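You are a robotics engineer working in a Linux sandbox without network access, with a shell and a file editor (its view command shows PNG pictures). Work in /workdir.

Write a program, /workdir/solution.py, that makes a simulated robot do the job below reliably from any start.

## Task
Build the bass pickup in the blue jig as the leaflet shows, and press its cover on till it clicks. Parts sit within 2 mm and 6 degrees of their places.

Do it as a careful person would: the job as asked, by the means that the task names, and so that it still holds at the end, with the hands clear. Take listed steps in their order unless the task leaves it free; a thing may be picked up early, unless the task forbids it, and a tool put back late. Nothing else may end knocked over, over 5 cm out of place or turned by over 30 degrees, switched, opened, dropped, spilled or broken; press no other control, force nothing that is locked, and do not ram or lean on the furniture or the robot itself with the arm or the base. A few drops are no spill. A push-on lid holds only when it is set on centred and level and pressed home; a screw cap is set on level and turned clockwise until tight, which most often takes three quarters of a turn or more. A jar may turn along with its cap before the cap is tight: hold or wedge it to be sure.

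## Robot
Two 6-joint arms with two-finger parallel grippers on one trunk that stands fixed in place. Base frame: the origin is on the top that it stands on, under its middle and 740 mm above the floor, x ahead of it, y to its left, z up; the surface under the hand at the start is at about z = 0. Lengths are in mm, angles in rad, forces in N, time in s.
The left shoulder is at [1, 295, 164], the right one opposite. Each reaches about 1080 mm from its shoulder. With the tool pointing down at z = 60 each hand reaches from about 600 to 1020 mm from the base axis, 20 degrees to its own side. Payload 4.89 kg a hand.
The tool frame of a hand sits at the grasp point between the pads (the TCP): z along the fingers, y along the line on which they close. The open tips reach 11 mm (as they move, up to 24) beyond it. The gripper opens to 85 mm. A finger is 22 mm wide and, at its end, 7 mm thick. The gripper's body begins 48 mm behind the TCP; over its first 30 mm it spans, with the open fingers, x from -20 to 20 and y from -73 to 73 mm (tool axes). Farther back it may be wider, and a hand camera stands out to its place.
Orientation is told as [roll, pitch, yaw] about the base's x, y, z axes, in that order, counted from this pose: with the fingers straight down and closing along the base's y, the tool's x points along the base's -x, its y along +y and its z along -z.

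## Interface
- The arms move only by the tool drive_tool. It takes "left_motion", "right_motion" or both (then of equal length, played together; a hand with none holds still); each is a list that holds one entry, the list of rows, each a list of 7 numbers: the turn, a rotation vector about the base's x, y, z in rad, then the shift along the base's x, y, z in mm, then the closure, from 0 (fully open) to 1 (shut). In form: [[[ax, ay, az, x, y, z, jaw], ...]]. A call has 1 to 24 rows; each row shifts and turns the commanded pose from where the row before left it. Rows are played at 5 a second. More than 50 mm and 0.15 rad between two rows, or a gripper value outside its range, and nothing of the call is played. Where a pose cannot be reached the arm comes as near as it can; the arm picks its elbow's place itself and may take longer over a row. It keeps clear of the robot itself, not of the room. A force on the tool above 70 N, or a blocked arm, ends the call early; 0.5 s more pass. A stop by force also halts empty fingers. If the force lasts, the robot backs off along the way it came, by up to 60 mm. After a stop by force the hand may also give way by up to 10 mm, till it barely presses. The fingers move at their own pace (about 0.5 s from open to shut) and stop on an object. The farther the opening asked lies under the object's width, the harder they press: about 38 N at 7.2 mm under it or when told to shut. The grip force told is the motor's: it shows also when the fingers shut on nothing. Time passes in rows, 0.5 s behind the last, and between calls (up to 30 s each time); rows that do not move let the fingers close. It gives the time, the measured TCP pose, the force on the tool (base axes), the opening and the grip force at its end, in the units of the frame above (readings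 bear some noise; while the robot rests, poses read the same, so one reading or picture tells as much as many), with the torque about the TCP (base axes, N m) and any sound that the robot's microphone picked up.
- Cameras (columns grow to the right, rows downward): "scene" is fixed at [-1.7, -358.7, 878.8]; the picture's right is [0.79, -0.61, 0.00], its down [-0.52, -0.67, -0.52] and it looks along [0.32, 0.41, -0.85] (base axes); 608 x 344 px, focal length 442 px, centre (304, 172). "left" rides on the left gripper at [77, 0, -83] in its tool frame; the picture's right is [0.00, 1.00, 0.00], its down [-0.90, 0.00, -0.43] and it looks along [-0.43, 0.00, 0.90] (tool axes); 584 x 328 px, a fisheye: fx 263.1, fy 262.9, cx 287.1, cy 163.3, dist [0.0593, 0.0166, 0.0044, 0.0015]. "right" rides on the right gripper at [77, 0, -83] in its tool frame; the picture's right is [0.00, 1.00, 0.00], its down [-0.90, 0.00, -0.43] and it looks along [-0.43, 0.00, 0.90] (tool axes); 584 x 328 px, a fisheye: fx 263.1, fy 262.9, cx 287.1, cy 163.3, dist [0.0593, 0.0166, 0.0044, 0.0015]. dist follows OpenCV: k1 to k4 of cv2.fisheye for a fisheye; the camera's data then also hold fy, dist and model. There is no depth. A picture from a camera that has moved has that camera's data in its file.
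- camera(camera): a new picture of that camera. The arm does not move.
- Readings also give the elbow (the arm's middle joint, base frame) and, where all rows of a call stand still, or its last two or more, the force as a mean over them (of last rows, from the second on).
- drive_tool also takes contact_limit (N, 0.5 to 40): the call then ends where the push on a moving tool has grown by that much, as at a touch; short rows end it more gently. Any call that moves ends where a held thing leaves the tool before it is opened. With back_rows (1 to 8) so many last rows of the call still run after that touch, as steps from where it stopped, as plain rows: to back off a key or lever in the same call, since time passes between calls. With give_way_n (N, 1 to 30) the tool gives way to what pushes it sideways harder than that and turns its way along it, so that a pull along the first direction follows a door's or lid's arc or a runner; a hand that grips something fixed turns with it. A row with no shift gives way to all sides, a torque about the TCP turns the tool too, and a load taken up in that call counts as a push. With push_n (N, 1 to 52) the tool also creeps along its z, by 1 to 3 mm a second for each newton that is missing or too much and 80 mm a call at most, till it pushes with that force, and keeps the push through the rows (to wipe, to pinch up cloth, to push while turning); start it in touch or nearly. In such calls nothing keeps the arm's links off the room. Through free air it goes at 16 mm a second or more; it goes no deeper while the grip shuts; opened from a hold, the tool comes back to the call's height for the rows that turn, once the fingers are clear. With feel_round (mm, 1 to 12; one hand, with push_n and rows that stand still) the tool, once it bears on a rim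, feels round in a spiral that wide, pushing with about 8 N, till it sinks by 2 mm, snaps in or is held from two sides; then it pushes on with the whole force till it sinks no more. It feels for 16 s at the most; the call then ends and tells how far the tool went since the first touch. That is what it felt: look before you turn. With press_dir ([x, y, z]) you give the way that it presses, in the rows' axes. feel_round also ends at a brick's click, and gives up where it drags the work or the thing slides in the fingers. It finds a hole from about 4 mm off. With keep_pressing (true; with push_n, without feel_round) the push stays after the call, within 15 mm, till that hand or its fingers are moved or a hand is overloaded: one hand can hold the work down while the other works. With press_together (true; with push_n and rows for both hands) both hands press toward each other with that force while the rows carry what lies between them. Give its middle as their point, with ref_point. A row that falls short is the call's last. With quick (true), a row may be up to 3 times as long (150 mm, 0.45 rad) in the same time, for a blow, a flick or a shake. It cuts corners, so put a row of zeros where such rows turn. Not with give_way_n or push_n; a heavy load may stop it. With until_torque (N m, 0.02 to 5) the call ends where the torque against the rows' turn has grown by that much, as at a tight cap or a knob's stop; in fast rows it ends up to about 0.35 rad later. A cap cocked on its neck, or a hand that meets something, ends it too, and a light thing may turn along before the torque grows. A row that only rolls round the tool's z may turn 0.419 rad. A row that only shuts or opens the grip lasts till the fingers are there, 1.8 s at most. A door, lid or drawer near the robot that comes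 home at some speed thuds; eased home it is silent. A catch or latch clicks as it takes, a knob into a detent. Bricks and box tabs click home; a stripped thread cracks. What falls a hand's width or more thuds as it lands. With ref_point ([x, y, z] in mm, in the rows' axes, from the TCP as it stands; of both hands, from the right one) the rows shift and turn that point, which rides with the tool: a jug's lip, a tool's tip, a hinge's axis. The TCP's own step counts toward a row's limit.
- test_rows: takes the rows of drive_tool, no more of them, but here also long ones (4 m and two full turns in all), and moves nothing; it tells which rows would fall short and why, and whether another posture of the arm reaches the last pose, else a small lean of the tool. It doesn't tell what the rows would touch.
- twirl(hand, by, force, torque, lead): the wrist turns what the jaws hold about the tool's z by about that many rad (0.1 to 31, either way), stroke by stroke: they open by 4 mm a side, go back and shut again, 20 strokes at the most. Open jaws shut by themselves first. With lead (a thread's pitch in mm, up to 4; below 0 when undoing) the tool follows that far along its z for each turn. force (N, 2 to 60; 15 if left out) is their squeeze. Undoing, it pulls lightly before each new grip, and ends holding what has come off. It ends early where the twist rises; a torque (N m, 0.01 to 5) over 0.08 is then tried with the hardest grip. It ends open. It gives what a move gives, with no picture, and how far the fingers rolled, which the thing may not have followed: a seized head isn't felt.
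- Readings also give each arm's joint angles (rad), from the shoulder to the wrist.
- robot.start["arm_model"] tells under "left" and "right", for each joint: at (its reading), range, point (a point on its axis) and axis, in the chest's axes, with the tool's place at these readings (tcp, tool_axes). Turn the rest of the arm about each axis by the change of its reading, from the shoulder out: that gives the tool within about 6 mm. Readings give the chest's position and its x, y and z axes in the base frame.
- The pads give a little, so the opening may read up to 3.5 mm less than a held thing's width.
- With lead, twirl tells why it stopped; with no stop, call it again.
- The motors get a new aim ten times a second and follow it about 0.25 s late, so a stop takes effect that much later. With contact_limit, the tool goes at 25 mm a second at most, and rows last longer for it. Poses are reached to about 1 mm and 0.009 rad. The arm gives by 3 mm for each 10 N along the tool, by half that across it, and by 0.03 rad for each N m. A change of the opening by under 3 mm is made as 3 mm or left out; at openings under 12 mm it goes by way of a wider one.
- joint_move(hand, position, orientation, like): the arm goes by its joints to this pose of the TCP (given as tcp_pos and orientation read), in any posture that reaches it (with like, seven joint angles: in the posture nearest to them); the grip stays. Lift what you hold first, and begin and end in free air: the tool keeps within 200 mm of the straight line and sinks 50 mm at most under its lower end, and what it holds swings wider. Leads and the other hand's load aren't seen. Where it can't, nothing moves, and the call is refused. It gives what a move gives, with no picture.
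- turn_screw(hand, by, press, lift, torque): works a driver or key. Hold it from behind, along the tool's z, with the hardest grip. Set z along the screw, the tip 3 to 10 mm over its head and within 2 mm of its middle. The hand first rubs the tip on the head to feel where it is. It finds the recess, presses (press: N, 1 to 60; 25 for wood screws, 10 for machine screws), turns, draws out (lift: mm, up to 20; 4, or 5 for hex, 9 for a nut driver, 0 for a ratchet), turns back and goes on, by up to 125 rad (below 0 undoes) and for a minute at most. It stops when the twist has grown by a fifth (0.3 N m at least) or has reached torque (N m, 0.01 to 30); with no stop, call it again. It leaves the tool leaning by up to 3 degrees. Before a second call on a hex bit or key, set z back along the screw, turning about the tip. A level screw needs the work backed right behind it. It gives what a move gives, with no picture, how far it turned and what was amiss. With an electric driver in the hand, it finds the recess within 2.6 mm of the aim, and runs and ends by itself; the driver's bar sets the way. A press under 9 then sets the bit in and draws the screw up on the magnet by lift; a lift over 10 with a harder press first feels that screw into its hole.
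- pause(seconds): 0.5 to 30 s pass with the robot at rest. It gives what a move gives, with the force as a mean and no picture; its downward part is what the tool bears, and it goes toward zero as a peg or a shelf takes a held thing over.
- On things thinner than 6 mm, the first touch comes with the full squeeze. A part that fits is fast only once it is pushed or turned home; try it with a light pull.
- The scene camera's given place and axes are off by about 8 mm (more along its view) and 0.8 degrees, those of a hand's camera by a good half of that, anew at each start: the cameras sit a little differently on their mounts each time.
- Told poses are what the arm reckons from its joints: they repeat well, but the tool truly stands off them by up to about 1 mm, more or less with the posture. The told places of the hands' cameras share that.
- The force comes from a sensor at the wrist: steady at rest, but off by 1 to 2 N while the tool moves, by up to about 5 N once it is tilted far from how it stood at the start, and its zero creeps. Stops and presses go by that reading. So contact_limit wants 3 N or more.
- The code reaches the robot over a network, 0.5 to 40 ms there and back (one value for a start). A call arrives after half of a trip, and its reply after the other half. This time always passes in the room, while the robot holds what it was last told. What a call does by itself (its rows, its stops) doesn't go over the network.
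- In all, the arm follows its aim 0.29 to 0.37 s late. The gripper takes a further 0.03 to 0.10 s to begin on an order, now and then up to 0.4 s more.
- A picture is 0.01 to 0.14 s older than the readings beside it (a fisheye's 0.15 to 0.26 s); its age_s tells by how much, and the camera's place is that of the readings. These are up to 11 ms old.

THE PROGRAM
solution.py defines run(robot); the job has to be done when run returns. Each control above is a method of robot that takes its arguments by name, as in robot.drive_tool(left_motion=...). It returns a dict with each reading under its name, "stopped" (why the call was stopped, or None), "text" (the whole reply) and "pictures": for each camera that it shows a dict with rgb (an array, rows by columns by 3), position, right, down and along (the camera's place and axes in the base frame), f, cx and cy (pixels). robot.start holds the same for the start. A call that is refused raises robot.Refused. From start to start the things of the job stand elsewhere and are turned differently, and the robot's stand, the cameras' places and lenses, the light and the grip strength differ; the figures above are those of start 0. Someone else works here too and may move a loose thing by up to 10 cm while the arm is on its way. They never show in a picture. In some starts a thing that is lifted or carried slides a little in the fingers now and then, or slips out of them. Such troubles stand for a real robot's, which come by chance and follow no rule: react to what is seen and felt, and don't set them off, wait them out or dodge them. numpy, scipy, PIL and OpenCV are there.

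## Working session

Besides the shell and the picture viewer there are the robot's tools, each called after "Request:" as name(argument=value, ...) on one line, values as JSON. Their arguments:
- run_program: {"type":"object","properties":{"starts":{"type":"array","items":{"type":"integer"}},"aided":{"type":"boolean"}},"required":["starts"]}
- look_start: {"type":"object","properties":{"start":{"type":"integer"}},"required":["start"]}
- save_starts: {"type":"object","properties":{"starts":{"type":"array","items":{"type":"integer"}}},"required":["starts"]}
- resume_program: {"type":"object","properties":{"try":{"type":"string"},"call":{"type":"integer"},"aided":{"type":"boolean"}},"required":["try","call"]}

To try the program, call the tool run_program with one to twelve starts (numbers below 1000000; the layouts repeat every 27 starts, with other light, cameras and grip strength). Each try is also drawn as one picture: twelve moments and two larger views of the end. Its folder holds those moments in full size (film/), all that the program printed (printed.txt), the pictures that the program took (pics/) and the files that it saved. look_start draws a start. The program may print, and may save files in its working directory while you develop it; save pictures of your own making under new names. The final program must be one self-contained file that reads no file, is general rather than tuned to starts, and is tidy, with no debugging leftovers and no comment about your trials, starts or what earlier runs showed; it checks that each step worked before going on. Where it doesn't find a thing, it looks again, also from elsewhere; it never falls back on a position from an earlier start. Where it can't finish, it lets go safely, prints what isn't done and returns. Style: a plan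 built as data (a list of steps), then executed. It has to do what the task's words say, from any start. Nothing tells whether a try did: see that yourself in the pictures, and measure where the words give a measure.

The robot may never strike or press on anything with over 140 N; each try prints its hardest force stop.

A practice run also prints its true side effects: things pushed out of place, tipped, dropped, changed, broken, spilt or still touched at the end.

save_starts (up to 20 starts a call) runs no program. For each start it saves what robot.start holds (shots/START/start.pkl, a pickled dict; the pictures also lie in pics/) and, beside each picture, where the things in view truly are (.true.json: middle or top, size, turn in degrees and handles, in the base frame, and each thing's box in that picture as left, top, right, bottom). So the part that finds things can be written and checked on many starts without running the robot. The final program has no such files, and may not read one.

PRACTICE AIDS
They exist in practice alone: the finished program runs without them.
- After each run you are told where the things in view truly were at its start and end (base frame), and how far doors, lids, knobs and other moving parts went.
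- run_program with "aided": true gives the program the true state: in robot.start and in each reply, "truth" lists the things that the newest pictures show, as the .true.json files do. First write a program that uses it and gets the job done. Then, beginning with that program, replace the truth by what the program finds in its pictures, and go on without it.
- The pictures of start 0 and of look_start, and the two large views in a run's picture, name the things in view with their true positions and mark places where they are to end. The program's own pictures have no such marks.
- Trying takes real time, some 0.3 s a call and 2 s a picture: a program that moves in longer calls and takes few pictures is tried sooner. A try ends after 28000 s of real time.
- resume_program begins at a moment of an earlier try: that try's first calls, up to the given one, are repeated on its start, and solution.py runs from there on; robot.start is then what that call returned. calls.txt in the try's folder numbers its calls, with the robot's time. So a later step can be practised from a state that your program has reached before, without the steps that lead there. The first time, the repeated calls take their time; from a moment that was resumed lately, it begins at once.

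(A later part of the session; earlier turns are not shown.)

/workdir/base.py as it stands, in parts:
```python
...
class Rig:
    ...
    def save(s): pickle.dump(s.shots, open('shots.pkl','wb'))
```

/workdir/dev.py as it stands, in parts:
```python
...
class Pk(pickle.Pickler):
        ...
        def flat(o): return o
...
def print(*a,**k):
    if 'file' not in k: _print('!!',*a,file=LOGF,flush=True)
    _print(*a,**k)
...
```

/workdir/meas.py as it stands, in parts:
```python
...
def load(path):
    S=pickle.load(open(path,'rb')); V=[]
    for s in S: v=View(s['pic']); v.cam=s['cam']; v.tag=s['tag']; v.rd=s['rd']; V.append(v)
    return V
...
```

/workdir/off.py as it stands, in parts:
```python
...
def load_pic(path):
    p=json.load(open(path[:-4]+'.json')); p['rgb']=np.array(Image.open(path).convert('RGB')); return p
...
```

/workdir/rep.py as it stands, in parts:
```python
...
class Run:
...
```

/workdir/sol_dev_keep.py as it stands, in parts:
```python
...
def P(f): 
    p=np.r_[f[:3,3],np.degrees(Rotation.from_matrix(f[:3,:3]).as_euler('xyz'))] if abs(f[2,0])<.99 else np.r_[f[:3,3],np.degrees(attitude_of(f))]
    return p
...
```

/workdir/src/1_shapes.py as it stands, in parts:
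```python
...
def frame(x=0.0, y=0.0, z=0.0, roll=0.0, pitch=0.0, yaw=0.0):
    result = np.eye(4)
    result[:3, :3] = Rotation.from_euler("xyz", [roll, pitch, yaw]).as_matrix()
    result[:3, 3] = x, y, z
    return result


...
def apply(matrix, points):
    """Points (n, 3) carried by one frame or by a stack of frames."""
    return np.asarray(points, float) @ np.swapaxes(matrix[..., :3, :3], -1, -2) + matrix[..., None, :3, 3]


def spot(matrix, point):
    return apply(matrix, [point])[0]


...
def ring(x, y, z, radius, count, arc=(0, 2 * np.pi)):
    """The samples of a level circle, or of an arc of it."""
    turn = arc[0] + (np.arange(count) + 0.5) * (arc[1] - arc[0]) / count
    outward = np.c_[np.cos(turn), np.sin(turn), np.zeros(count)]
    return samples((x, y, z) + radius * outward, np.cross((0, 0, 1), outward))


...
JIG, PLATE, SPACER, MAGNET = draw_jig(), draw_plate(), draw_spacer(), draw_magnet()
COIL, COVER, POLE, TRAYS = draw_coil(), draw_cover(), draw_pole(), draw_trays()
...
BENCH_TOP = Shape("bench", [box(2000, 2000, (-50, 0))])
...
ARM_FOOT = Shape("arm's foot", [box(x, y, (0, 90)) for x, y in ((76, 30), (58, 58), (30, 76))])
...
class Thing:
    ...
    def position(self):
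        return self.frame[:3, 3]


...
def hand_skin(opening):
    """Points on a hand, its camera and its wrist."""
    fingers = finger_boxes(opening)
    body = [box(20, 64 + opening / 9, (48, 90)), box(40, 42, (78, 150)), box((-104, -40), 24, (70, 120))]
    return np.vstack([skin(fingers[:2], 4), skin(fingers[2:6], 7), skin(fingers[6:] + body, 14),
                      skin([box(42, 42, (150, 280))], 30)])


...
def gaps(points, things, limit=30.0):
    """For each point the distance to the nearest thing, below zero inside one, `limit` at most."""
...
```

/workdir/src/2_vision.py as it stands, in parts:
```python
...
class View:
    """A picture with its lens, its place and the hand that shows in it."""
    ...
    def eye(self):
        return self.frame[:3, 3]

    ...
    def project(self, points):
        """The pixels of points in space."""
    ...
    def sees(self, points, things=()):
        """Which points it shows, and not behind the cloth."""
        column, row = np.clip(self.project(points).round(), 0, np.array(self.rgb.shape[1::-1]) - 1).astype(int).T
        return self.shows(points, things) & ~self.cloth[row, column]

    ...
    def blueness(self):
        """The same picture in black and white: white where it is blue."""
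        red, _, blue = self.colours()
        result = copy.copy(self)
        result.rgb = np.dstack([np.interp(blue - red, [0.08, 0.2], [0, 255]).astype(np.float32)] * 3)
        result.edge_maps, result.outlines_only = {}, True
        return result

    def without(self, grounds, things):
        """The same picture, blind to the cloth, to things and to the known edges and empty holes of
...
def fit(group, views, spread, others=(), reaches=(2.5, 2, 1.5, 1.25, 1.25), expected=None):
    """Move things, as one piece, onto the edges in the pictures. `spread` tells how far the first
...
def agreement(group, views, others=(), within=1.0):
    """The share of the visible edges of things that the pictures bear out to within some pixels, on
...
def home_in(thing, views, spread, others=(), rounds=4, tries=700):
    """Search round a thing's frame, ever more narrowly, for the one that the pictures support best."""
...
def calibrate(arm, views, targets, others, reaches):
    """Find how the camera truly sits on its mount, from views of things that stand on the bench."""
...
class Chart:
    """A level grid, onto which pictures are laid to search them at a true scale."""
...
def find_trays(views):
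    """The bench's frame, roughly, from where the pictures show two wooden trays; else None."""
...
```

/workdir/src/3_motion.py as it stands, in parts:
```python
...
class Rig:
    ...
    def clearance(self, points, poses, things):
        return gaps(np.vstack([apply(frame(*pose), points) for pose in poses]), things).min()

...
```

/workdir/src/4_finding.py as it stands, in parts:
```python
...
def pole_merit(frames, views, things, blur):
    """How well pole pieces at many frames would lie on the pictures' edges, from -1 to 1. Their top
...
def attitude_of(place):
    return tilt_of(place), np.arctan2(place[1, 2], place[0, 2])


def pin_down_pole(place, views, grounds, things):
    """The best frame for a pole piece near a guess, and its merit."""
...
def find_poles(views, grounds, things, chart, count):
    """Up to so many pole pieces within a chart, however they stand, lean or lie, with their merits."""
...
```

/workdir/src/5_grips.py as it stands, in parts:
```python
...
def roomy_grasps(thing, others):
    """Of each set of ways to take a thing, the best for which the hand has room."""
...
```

```bash
cd /workdir; sed -n 144,181p src/4_finding.py; sed -n 256,273p src/4_finding.py; cat > t96.py <<'EOF'
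from rep import *
R=Run('039_start274'); arm=R.rig.arms['right']; d=R.d
def VV(n,o=85): return View(load_pic(f'{d}/pics/{n:03d}_right.png'),arm,o)
ns=[int(f.split('/')[-1].split('_')[0]) for f in R.fs]; print(ns[:30])
early=[VV(n) for n in ns if n<75]
best=None
jig=Thing(JIG,frame(326,-35,0,yaw=np.radians(-165)))
oj=early[1:7]
calibrate(arm,[v.blueness() for v in oj],[jig],[],(24,20,16,12,8,6,5,5)); calibrate(arm,oj,[jig],[],(4,3,2.5,2,1.5,1.25))
print(P(jig.frame),agreement([jig],oj,[]),P(arm.mount))
trays=Thing(TRAYS,find_trays(early)); home_in(trays,early,(4,4,0,0,0,0.015),[jig],tries=300)
calibrate(arm,early,[jig,trays],[],(3,2.5,2,1.5,1.25)); print(P(trays.frame),P(jig.frame),P(arm.mount))
pickle.dump((arm.mount,trays.frame),open('v/c274.pkl','wb'))
vs=[VV(n) for n in (672,680,686,689,695,699)]
f=find_poles(vs,[trays],[trays],Chart((302,-364),(12,12),1.5),1)
for m,p in f: print(m,P(p.frame),np.degrees(attitude_of(p.frame)))
p=Thing(POLE,f[0][1].frame.copy()); fit([p],vs,(3,3,3,.3,.3,1e-4),[]); print('free',P(p.frame),np.degrees(attitude_of(p.frame)),pole_merit(p.frame[None],vs,[],0.8))
for n in ns:
    if n>=632:
        v=VV(n); h=v.hand; g=h@frame(z=-45); rel=spot(inv(g),p.position)
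        if abs(rel[1])<5 and norm(rel)<40 and abs(rel[0])<22: print(n,P(g).round(0),'pole in hand',rel.round(1),(inv(g)@p.frame)[:3,2].round(2))
from PIL import Image
tiles=[]
for n in (635,686,695,699,702,714,718,721):
    v=VV(n); c=v.project(p.position[None])[0].astype(int); im=cv2.resize(np.pad(v.rgb,((40,40),(40,40),(0,0)))[c[1]:c[1]+80,c[0]:c[0]+80].astype(np.uint8),None,fx=5,fy=5,interpolation=cv2.INTER_CUBIC)
    for z in(-9.5,9.5):
        for q in v.project(apply(f[0][1].frame,ring(0,0,z,4.75,16)[:,:3])): cv2.circle(im,tuple(((q-c+40.5)*5).astype(int).tolist()),1,(255,0,0),-1)
    tiles.append(im)
Image.fromarray(np.vstack([np.hstack(tiles[:4]),np.hstack(tiles[4:])])).save('v/s274c.png')
EOF
export OMP_NUM_THREADS=1 OPENBLAS_NUM_THREADS=1; time python t96.py
```

```text
def in_rack_hole(trays, points, radius):
    return (norm(apply(inv(trays.frame), points)[:, None, :2] - RACK_HOLES, axis=2) < radius).any(1)


def ground(grounds, points):
    """The height of what lies under points: the bench or one of the grounds. The first of these is
    the trays, whose rack has holes."""
    height = np.zeros(len(points))
    for thing in grounds:
        local, boxes = apply(inv(thing.frame), points)[:, None, :2], thing.shape.boxes
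        over = ((local > boxes[:, 0, :2]) & (local < boxes[:, 1, :2])).all(2)
        height = np.maximum(height, (over * (boxes[:, 1, 2] + thing.position[2])).max(1))
    return np.where(in_rack_hole(grounds[0], points, POLE_RADIUS + 1) & (height < RACK_TOP + 1), TRAY_TOP, height)


def resting(grounds, things, places, attitudes):
    """The frames of pole pieces at level places and in attitudes (tilt and its bearing), let down
    to the ground. Those that would stick in something or topple over are left out."""
    turns = Rotation.from_euler("yz", attitudes).as_matrix()
    frames = np.tile(np.eye(4), (len(places), len(turns), 1, 1))
    frames[..., :3, :3], frames[..., :2, 3] = turns, places[:, None]
    frames = frames.reshape(-1, 4, 4)
    half, radius = POLE_LONG / 2, POLE_RADIUS
    upright, flat = frames[:, 2, 2] > 0.9999, frames[:, 2, 2] < 0.01
    foot = np.c_[radius * ~upright, np.zeros(len(frames)), -half * ~flat]
    foot = frames[:, :3, 3] + np.einsum("nij,nj->ni", frames[:, :3, :3], foot)
    frames[:, 2, 3] = ground(grounds, foot) - foot[:, 2]
    outline = np.vstack([ring(0, 0, z, radius, 6, (-0.52, 5.76))[:, :3] for z in (-half, 0, half)]
                        + [[(radius, 0, z) for z in np.linspace(-half, half, 9)], [(0, 0, -half)]])
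    points = apply(frames, outline)
    gap = gaps(points.reshape(-1, 3), [grounds[0], *things], 3.0).reshape(points.shape[:2])
    gap = np.minimum(gap, points[..., 2])
    across = ((points - frames[:, None, :3, 3])[..., :2] * (foot - frames[:, :3, 3])[:, None, :2]).sum(2) <= 0
    propped = upright | flat | ((gap < 1) & across & (points[..., 2] > points[..., 2].min(1)[:, None] + 3)).any(1)
    racked = in_rack_hole(grounds[0], apply(frames, [(0, 0, -half)])[:, 0], 2.5) & (frames[:, 2, 2] > 0.9)
    return frames[((gap.min(1) > -1) & propped) | racked]


        return []
    lots = np.array_split(places, len(places) // 100 + 1)
    frames = np.vstack([resting(grounds, things, lot, attitudes) for lot in lots])
    merits = pole_merit(frames, views, things, 1.2)
    found = []
    while len(frames) and merits.max() > 0.11 and len(found) < count + 6:
        near = norm(frames[:, :3, 3] - frames[merits.argmax(), :3, 3], axis=1) < 9.5
        kinds = np.digitize(frames[:, 2, 2], [0.01, 0.9999])
        fits = [pin_down_pole(frames[np.where(near & (kinds == kind), merits, -1).argmax()], views, grounds, things)
                for kind in set(kinds[near])]
        merit, place = max(fits, key=lambda item: item[0] - 0.04 * (0.01 < item[1][2, 2] < 0.9999))
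        if looks_like_steel(place, views, things):
            found.append((merit, Thing(POLE, place)))
        rest = ~near & (norm(frames[:, :3, 3] - place[:3, 3], axis=1) > 9.5)
        frames, merits = frames[rest], merits[rest]
    return sorted(found, key=lambda item: -item[0])


[7, 11, 14, 18, 23, 27, 30, 34, 37, 41, 44, 47, 51, 54, 57, 61, 64, 67, 71, 74, 78, 82, 85, 89, 92, 103, 106, 121, 125, 135]
[ 325.35  -35.3     0.01   -0.     -0.   -164.78] 0.9769408802808045 [-3.63 -1.69 14.88  0.07  0.11  0.09]
[363.78 -65.21  -0.    -0.     0.    -0.04] [ 325.32  -35.22    0.01   -0.     -0.   -165.  ] [-3.58 -1.59 15.37  0.17  0.06  0.3 ]
0.3424259391516501 [ 304.5  -362.32    8.44    0.     63.94   84.27] [63.94 84.27]
0.23860053813325274 [ 296.52 -362.32    8.44   -0.     63.94   94.01] [63.94 94.01]
free [ 304.47 -362.01    8.08    1.83   59.58   84.14] [59.6  82.02] [0.33]
635 [ 304. -390.   23.    0.   63.  -90.] pole in hand [  1.    0.9 -32. ] [-0.84  0.12 -0.53]
702 [ 306. -349.   28.   -0.   57.   83.] pole in hand [  9.8   0.1 -21.7] [ 0.04 -0.01  1.  ]
727 [ 307. -348.   29.   -0.   57.   97.] pole in hand [ 10.1   4.7 -22.6] [ 0.02 -0.23  0.97]
real	0m6.918s
user	0m6.591s
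sys	0m0.284s
```

View /workdir/v/s274c.png

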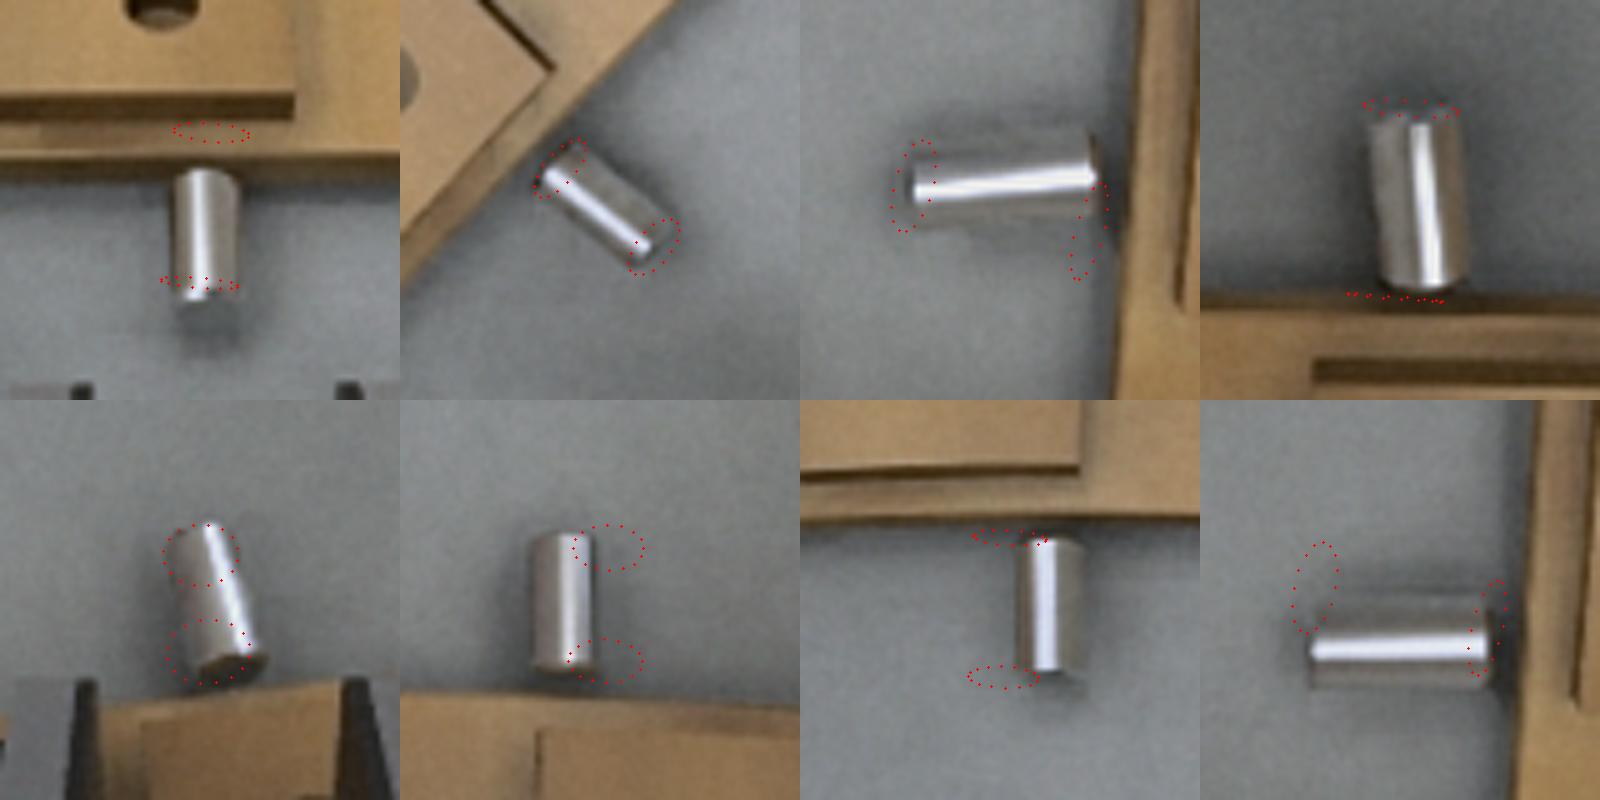

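```bash
cd /workdir; cat > t97.py <<'EOF'
from rep import *
R=Run('039_start274'); arm=R.rig.arms['right']; d=R.d
arm.mount,tf=pickle.load(open('v/c274.pkl','rb')); trays=Thing(TRAYS,tf)
def VV(n,o=85): return View(load_pic(f'{d}/pics/{n:03d}_right.png'),arm,o)
ns=[int(f.split('/')[-1].split('_')[0]) for f in R.fs]
T={int(l.split()[0]):float(l.split()[1]) for l in open(d+'/calls.txt')}
from PIL import Image
tiles=[]
for n,c in zip(ns,R.cams):
    if n<632 and not 44<=n<=92: continue
    if n>880: break
    v=VV(n); p0=np.array([302,-363,5.])
    if not v.sees(p0[None],[])[0] or norm(v.eye-p0)>260: continue
    q=v.project(p0[None])[0].astype(int)
    # the bright streak
    g=np.pad(v.rgb.min(2),40)[q[1]:q[1]+80,q[0]:q[0]+80]
    m=(g>0.5*(np.median(g)+g.max())); lab,k=ndimage.label(m)
    ys,xs=np.nonzero(lab==lab.flat[g.argmax()]); pix=np.c_[xs,ys]+q-40
    G=np.stack(np.meshgrid(np.arange(270,335,.25),np.arange(-390,-340,.25)),-1).reshape(-1,2); G=np.c_[G,np.full(len(G),9.)]
    pr=v.project(G); from scipy.spatial import cKDTree; W=G[cKDTree(pr).query(pix)[1]]
    print(n,T[c],'eye',v.eye.round(0),'x %.1f'%W[:,0].mean(),'y %.1f..%.1f'%(W[:,1].min(),W[:,1].max()),'hand',P(v.hand@frame(z=-45)).round(0))
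EOF
export OMP_NUM_THREADS=1 OPENBLAS_NUM_THREADS=1; time python t97.py
```

```text
47 55.5 eye [ 247. -196.  193.] x 301.3 y -374.2..-357.2 hand [ 250. -237.   64.   -0.   15.  -90.]
54 60.9 eye [ 201. -388.  206.] x 302.4 y -376.0..-359.5 hand [ 209. -385.   72.    0.   29.    0.]
57 62.5 eye [ 231. -378.  193.] x 302.9 y -375.0..-359.2 hand [ 272. -375.   64.   -0.   14.    0.]
61 66.0 eye [ 244. -333.  203.] x 303.0 y -376.0..-360.0 hand [ 241. -293.   75.   -0.   15.   90.]
64 68.0 eye [ 404. -313.  223.] x 304.5 y -376.5..-359.8 hand [ 400. -273.   94.    0.   15.   90.]
71 73.4 eye [ 339. -348.  220.] x 304.3 y -375.5..-359.5 hand [ 399. -345.   99.   -0.    6.   -0.]
78 107.2 eye [ 259. -372.  132.] x 303.3 y -375.5..-358.8 hand [ 342. -368.   25.   -0.   -6.    0.]
82 111.3 eye [ 308. -413.  132.] x 303.6 y -375.8..-358.8 hand [ 305. -331.   26.   -0.   -6.   90.]
85 116.4 eye [ 217. -173.  132.] x 326.9 y -390.0..-390.0 hand [ 299. -169.   25.    0.   -5.   -0.]
635 874.6 eye [ 300. -459.  139.] x 303.7 y -376.0..-357.2 hand [ 304. -390.   23.    0.   63.  -90.]
672 889.0 eye [ 330. -272.  182.] x 301.4 y -370.5..-354.0 hand [ 334. -313.   53.   -0.   14.  -90.]
680 903.3 eye [ 381. -304.  182.] x 302.5 y -370.0..-361.2 hand [ 354. -335.   53.   -0.   14. -135.]
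686 916.0 eye [ 361. -359.  182.] x 303.4 y -370.0..-352.8 hand [ 334. -390.   54.   -0.   14. -135.]
689 920.6 eye [ 276. -276.  182.] x 300.3 y -370.5..-353.8 hand [ 316. -272.   54.    0.   15.    0.]
695 935.1 eye [ 259. -367.  130.] x 301.6 y -370.5..-353.5 hand [ 342. -363.   24.    0.   -6.   -0.]
699 939.1 eye [ 307. -409.  132.] x 302.1 y -370.2..-354.0 hand [ 304. -326.   25.   -0.   -6.   90.]
702 945.0 eye [ 317. -293.  150.] x 301.6 y -372.2..-354.8 hand [ 306. -349.   28.   -0.   57.   83.]
711 959.2 eye [ 276. -367.  183.] x 308.3 y -371.0..-354.0 hand [ 317. -364.   54.   -0.   15.    0.]
714 962.8 eye [ 329. -327.  183.] x 309.4 y -371.0..-354.2 hand [ 325. -286.   54.   -0.   15.   90.]
718 970.3 eye [ 322. -399.  183.] x 309.6 y -370.5..-353.5 hand [ 325. -440.   55.    0.   14.  -90.]
721 978.9 eye [ 266. -365.  136.] x 308.4 y -370.5..-354.0 hand [ 348. -362.   29.    0.   -6.    0.]
724 982.5 eye [ 313. -406.  135.] x 309.0 y -370.5..-354.0 hand [ 311. -324.   28.   -0.   -6.   90.]
727 988.2 eye [ 303. -291.  151.] x 308.2 y -371.8..-355.2 hand [ 307. -348.   29.   -0.   57.   97.]
737 1002.8 eye [ 281. -364.  183.] x 318.2 y -370.5..-354.0 hand [ 322. -361.   55.   -0.   15.   -0.]
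740 1006.4 eye [ 333. -324.  183.] x 319.0 y -370.8..-354.5 hand [ 330. -283.   55.   -0.   14.   90.]
744 1013.0 eye [ 325. -396.  232.] x 319.2 y -369.8..-353.5 hand [ 329. -437.  103.   -0.   15.  -90.]
747 1020.8 eye [ 275. -366.  137.] x 318.1 y -370.0..-353.8 hand [ 357. -362.   31.    0.   -6.    0.]
750 1024.4 eye [ 324. -407.  137.] x 318.6 y -370.5..-353.5 hand [ 320. -324.   31.   -0.   -6.   90.]
753 1030.3 eye [ 329. -291.  152.] x 317.8 y -371.8..-355.2 hand [ 322. -348.   30.   -0.   57.   86.]
763 1045.1 eye [ 289. -364.  184.] x 326.9 y -370.8..-354.2 hand [ 331. -361.   55.   -0.   14.   -0.]
766 1048.7 eye [ 344. -325.  184.] x 327.8 y -370.8..-354.5 hand [ 341. -284.   55.   -0.   14.   90.]
771 1056.1 eye [ 337. -396.  231.] x 327.6 y -370.0..-353.2 hand [ 340. -438.  103.    0.   14.  -90.]
774 1064.1 eye [ 286. -364.  136.] x 315.2 y -383.0..-379.2 hand [ 369. -361.   30.   -0.   -6.   -0.]
777 1067.7 eye [ 334. -407.  135.] x 295.2 y -386.2..-361.5 hand [ 331. -324.   29.   -0.   -6.   90.]
780 1073.5 eye [ 332. -289.  151.] x 326.3 y -371.5..-354.8 hand [ 330. -346.   30.    0.   57.   92.]
789 1086.7 eye [ 304. -362.  182.] x 334.8 y -368.0..-360.5 hand [ 331. -331.   54.    0.   14.   45.]
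792 1089.1 eye [ 354. -323.  182.] x 320.8 y -390.0..-370.5 hand [ 351. -282.   54.    0.   14.   90.]
796 1096.8 eye [ 347. -394.  182.] x 334.8 y -368.5..-359.0 hand [ 321. -426.   53.    0.   15. -135.]
801 1106.8 eye [ 294. -365.  136.] x 295.4 y -369.2..-368.8 hand [ 377. -361.   29.   -0.   -6.   -0.]
804 1111.2 eye [ 343. -406.  136.] x 298.3 y -386.5..-369.0 hand [ 340. -323.   29.   -0.   -6.   90.]
807 1116.7 eye [ 342. -290.  151.] x 318.8 y -390.0..-373.5 hand [ 339. -347.   29.   -0.   57.   90.]
816 1129.0 eye [ 313. -363.  183.] x 334.8 y -367.2..-360.8 hand [ 340. -331.   55.   -0.   14.   45.]
819 1131.3 eye [ 363. -324.  183.] x 301.4 y -390.0..-368.0 hand [ 360. -284.   54.   -0.   14.   90.]
823 1140.1 eye [ 356. -394.  183.] x 334.8 y -369.8..-359.2 hand [ 329. -426.   55.   -0.   14. -135.]
826 1148.4 eye [ 349. -278.  144.] x 334.6 y -364.2..-363.2 hand [ 410. -334.   38.   -0.   -6.  -45.]
829 1153.0 eye [ 387. -351.  144.] x 302.0 y -370.2..-352.2 hand [ 384. -268.   38.   -0.   -6.   90.]
835 1162.2 eye [ 377. -262.  145.] x 274.9 y -385.8..-353.5 hand [ 380. -344.   38.   -0.   -5.  -90.]
839 1167.0 eye [ 295. -365.  135.] x 292.9 y -373.0..-366.5 hand [ 377. -361.   28.    0.   -6.    0.]
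842 1171.5 eye [ 343. -406.  135.] x 298.3 y -386.5..-369.8 hand [ 340. -323.   29.   -0.   -6.   90.]
845 1176.5 eye [ 343. -316.  163.] x 297.8 y -389.8..-364.5 hand [ 340. -348.   32.    0.   46.   90.]
854 1189.1 eye [ 313. -363.  183.] x 334.8 y -364.0..-364.0 hand [ 340. -331.   54.    0.   14.   45.]
857 1191.5 eye [ 364. -324.  183.] x 300.3 y -390.0..-370.2 hand [ 360. -283.   54.    0.   15.   90.]
861 1200.3 eye [ 355. -394.  183.] x 334.8 y -366.5..-362.5 hand [ 329. -425.   54.   -0.   15. -135.]
864 1208.4 eye [ 349. -278.  145.] x 274.1 y -374.5..-352.5 hand [ 410. -334.   38.   -0.   -6.  -45.]
867 1213.0 eye [ 387. -351.  144.] x 302.1 y -371.2..-352.2 hand [ 384. -268.   38.   -0.   -6.   90.]
873 1222.1 eye [ 377. -261.  144.] x 274.0 y -380.8..-352.8 hand [ 381. -343.   38.    0.   -6.  -90.]
real	0m3.081s
user	0m2.958s
sys	0m0.103s
```

```bash
cd /workdir; cat > t98.py <<'EOF'
from rep import *
R=Run('039_start274'); arm=R.rig.arms['right']; d=R.d
arm.mount,tf=pickle.load(open('v/c274.pkl','rb')); trays=Thing(TRAYS,tf)
def VV(n,o=85): return View(load_pic(f'{d}/pics/{n:03d}_right.png'),arm,o)
for lot,x,y in (((54,57,61,78,82),303.3,-367.3),((672,686,695,699),302,-362),((711,714,721,724),309,-362.3),((737,740,747,750),318.5,-362),((763,766,774,777),327.3,-362.3),((789,792,801,804),338,-362.3)):
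    vs=[VV(n) for n in lot]; bl=[v.without([trays],[trays]) for v in vs]
    f=find_poles(vs,[trays],[trays],Chart((x,y),(12,12),1.5),1)
    print(lot,'found',[(round(m,2),p.position.round(1).tolist(),np.degrees(attitude_of(p.frame)).round(0).tolist()) for m,p in f][:2])
    g=frame(x,y,4.75,pitch=np.pi/2,yaw=np.pi/2); m,pl=pin_down_pole(g,bl,[trays],[trays]); print('    flat',round(m,2),pl[:3,3].round(1),np.degrees(attitude_of(pl)).round(0), 'at guess',pole_merit(g[None],bl,[trays],0.8).round(2),'gap',gaps(apply(g,[(0,0,9.5)]),[trays]).round(1))
    for z in (4.75,6,7.5):
        fr=np.array([frame(x+a,y+b,z,pitch=np.pi/2,yaw=np.pi/2+c) for a in np.arange(-4,4.1,.5) for b in np.arange(-3,3.1,.5) for c in (-.1,0,.1)]); mm=pole_merit(fr,bl,[trays],0.8); print('      z',z,mm.max().round(2),fr[mm.argmax(),:3,3])
    if lot[0]==711:
        p=Thing(POLE,pl); gs=sorted(roomy_grasps(p,[trays,Thing(BENCH_TOP,tf)]),key=lambda g:g.cost)
        for g in gs: print('         ',round(g.cost,1),P(g.hand).round(0),g.width,g.opening)
EOF
export OMP_NUM_THREADS=1 OPENBLAS_NUM_THREADS=1; time python t98.py
```

```text
(54, 57, 61, 78, 82) found [(np.float64(0.39), [304.5, -367.8, 4.8], [90.0, 90.0]), (np.float64(0.24), [297.8, -366.5, 6.7], [77.0, 81.0])]
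    flat 0.39 [ 304.5 -367.8    4.8] [90. 90.] at guess [0.33] gap [2.6]
      z 4.75 0.39 [ 304.3  -367.8     4.75]
      z 6 0.4 [ 304.3 -367.8    6. ]
      z 7.5 0.39 [ 303.8 -367.8    7.5]
(672, 686, 695, 699) found [(np.float64(0.35), [304.2, -362.3, 8.4], [64.0, 84.0]), (np.float64(0.24), [296.5, -362.3, 8.4], [64.0, 92.0])]
    flat 0.34 [ 302.  -362.     4.8] [90. 90.] at guess [0.34] gap [-2.7]
      z 4.75 0.4 [ 303.   -362.      4.75]
      z 6 0.37 [ 303.  -362.5    6. ]
      z 7.5 0.36 [ 305.5 -362.     7.5]
(711, 714, 721, 724) found [(np.float64(0.35), [309.5, -362.6, 8.1], [67.0, 92.0]), (np.float64(0.21), [317.5, -361.6, 8.4], [64.0, 79.0])]
    flat 0.41 [ 309.  -362.3    4.8] [90. 90.] at guess [0.41] gap [-2.4]
      z 4.75 0.43 [ 309.5  -362.3     4.75]
      z 6 0.43 [ 309.5 -362.8    6. ]
      z 7.5 0.41 [ 312.  -362.3    7.5]
          16.2 [ 309. -384.   22.    0.   63.  -90.] 9.5 20.5
          17.6 [ 309. -384.   23.    0.   57.  -90.] 9.5 20.5
          29.0 [ 309. -368.   26.    0.    0.   90.] 9.5 20.5
          29.0 [ 309. -368.   26.    0.    0.  -90.] 9.5 20.5
          29.8 [ 309. -366.   27.    0.    6.   90.] 9.5 20.5
          29.8 [ 309. -366.   27.    0.   -6.  -90.] 9.5 20.5
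          30.8 [ 309. -364.   27.    0.  -11.  -90.] 9.5 20.5
          30.8 [ 309. -364.   27.    0.   11.   90.] 9.5 20.5
          31.0 [ 309. -371.   27.    0.    6.  -90.] 9.5 20.5
          31.0 [ 309. -371.   27.    0.   -6.   90.] 9.5 20.5
          32.5 [ 309. -364.   28.   -0.   17.   90.] 9.5 20.5
          32.5 [ 309. -364.   28.    0.  -17.  -90.] 9.5 20.5
          33.6 [ 309. -362.   28.   -0.   23.   90.] 9.5 20.5
          33.6 [ 309. -362.   28.    0.  -23.  -90.] 9.5 20.5
          34.5 [ 309. -372.   27.    0.  -11.   90.] 9.5 20.5
          34.5 [ 309. -372.   27.    0.   11.  -90.] 9.5 20.5
          34.6 [ 309. -359.   27.    0.  -29.  -90.] 9.5 20.5
          34.6 [ 309. -359.   27.    0.   29.   90.] 9.5 20.5
          37.1 [ 309. -371.   27.   -0.  -29.   90.] 9.5 20.5
          37.1 [ 309. -371.   27.    0.   29.  -90.] 9.5 20.5
(737, 740, 747, 750) found [(np.float64(0.38), [321.8, -361.6, 8.4], [64.0, 88.0]), (np.float64(0.25), [313.0, -362.2, 8.4], [64.0, 88.0])]
    flat 0.38 [ 318.5 -362.     4.8] [90. 90.] at guess [0.38] gap [-2.7]
      z 4.75 0.44 [ 319.   -362.5     4.75]
      z 6 0.44 [ 319.  -362.5    6. ]
      z 7.5 0.41 [ 319.  -363.     7.5]
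(763, 766, 774, 777) found [(np.float64(0.39), [330.5, -360.6, 8.6], [62.0, 92.0]), (np.float64(0.31), [323.3, -362.1, 8.4], [64.0, 97.0])]
    flat 0.41 [ 327.3 -362.3    4.8] [90. 90.] at guess [0.41] gap [-2.4]
      z 4.75 0.42 [ 327.8  -362.3     4.75]
      z 6 0.43 [ 330.8 -361.8    6. ]
      z 7.5 0.43 [ 330.3 -362.3    7.5]
(789, 792, 801, 804) found [(np.float64(0.4), [339.8, -361.8, 8.4], [64.0, 88.0]), (np.float64(0.3), [332.5, -360.8, 8.6], [62.0, 97.0])]
    flat 0.39 [ 338.  -362.3    4.8] [90. 90.] at guess [0.39] gap [-2.4]
      z 4.75 0.42 [ 340.   -362.3     4.75]
      z 6 0.44 [ 340.  -362.3    6. ]
      z 7.5 0.44 [ 339.5 -362.3    7.5]
real	0m8.491s
user	0m8.284s
sys	0m0.215s
```

```bash
cd /workdir; grep -n -A22 'def draw_trays' src/1_shapes.py; cat > t99.py <<'EOF'
from rep import *
from PIL import Image
R=Run('039_start274'); arm=R.rig.arms['right']; d=R.d
arm.mount,tf=pickle.load(open('v/c274.pkl','rb')); trays=Thing(TRAYS,tf)
def VV(n,o=85): return View(load_pic(f'{d}/pics/{n:03d}_right.png'),arm,o)
tiles=[]
for n in (78,82,635,695,699,718):
    v=VV(n); c=v.project(np.array([[303,-355,5.]]))[0].astype(int); im=cv2.resize(np.pad(v.rgb,((60,60),(60,60),(0,0)))[c[1]:c[1]+120,c[0]:c[0]+120].astype(np.uint8),None,fx=4,fy=4,interpolation=cv2.INTER_CUBIC)
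    for b in TRAYS.boxes:
        for z,col in ((b[0,2],(0,0,255)),(b[1,2],(255,0,0))):
            pts=apply(tf,[(x,b[0,1],z) for x in np.arange(b[0,0],b[1,0],3)])
            for q in v.project(pts): cv2.circle(im,tuple(((q-c+60.5)*4).astype(int).tolist()),1,col,-1)
    tiles.append(im)
Image.fromarray(np.vstack([np.hstack(tiles[:3]),np.hstack(tiles[3:])])).save('v/s274d.png')
# the pose in 277
R=Run('039_start277'); pts=hand_skin(85.); pose=np.array([208.5,-410.7,80.3,-0.003,-0.34,-3.117])
foot=Thing(ARM_FOOT,frame(60,-420)); print('277 foot clearance',R.rig.clearance(pts,[pose],[foot]), 'axis dist',norm(apply(frame(*pose),pts)[:,:2]-[60,-420],axis=1).min())
W=apply(frame(*pose),pts); k=norm(W[:,:2]-[60,-420],axis=1).argmin(); print(W[k])
EOF
export OMP_NUM_THREADS=1 OPENBLAS_NUM_THREADS=1; python t99.py; grep -n -A16 '^def gaps' src/*.py | cut -d- -f3-
```

```text
230:def draw_trays():
231-    """Both trays, in the bench's frame: midway between them, x away from the robot."""
232-    trays = [box(135, (120 * side, 290 * side), (-1, TRAY_TOP)) for side in SIDES]
233-    rack = box((-122, -48), (-284, -126), (0, RACK_TOP))
234-    edges = [rim(tray, z, 6, 4) for tray in trays for z in (0, TRAY_TOP)]
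235-    edges += [rim(rack, z, 6, 4) for z in (TRAY_TOP, RACK_TOP)]
236-    edges += [ring(x, y, RACK_TOP, 5.0, 12) for x, y in RACK_HOLES]
237-    return Shape("trays", trays + [rack], edges, holes=[(x, y, RACK_TOP) for x, y in RACK_HOLES])
238-
239-
240-JIG, PLATE, SPACER, MAGNET = draw_jig(), draw_plate(), draw_spacer(), draw_magnet()
241-COIL, COVER, POLE, TRAYS = draw_coil(), draw_cover(), draw_pole(), draw_trays()
242-POLE_OUTLINE = draw_pole(outline_only=True)
243-TUMBLED = {shape: draw_tumbled(shape) for shape in (PLATE, SPACER, MAGNET, COIL, COVER)}
244-
245-# What stands round the trays, in the bench's frame: the wall, its shelf on brackets, the cabinet, the leaflet.
246-BRACKETS = [box((x, 385), (y - 10, y + 10), (z, 545)) for y in (-419, 243) for x, z in ((280, 480), (340, 410))]
247-FURNITURE = Shape("furniture", [box((385, 500), 1200, (0, 1200)), box((140, 500), 1200, (545, 640)), *BRACKETS,
248-                                box((-600, 115), (-1200, -690), (0, 290))])
249-LEAFLET = Shape("leaflet", [box((0, 200), 214, (0, 320))])
250-LEAFLET_FRAME = frame(x=137, pitch=0.5)
251-BENCH_TOP = Shape("bench", [box(2000, 2000, (-50, 0))])
252-TRUNK = Shape("trunk", [box((-100, 70), 50, (0, 135))])
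277 foot clearance 30.0 axis dist 137.09232275646121
[ 196.81 -411.22  167.17]
src/1_shapes.py:321:def gaps(points, things, limit=30.0):
    """For each point the distance to the nearest thing, below zero inside one, `limit` at most."""
    result = np.full(len(points), limit)
    for thing in things:
        local = apply(inv(thing.frame), points)
        near = np.flatnonzero(((local > thing.shape.low - limit) & (local < thing.shape.high + limit)).all(1))
        for start in range(0, len(near), 3000):
            some, boxes = near[start:start + 3000], thing.shape.boxes
            low, high = local[some].min(0) - limit, local[some].max(0) + limit
            boxes = boxes[((boxes[:, 0] < high) & (boxes[:, 1] > low)).all(1)]
            out = np.maximum(boxes[:, 0] - local[some, None], local[some, None] - boxes[:, 1])
            distance = norm(np.maximum(out, 0), axis=2) + np.minimum(out.max(2), 0)
            result[some] = np.minimum(result[some], distance.min(1, initial=limit))
    return result


def hidden(points, eye, things):
```

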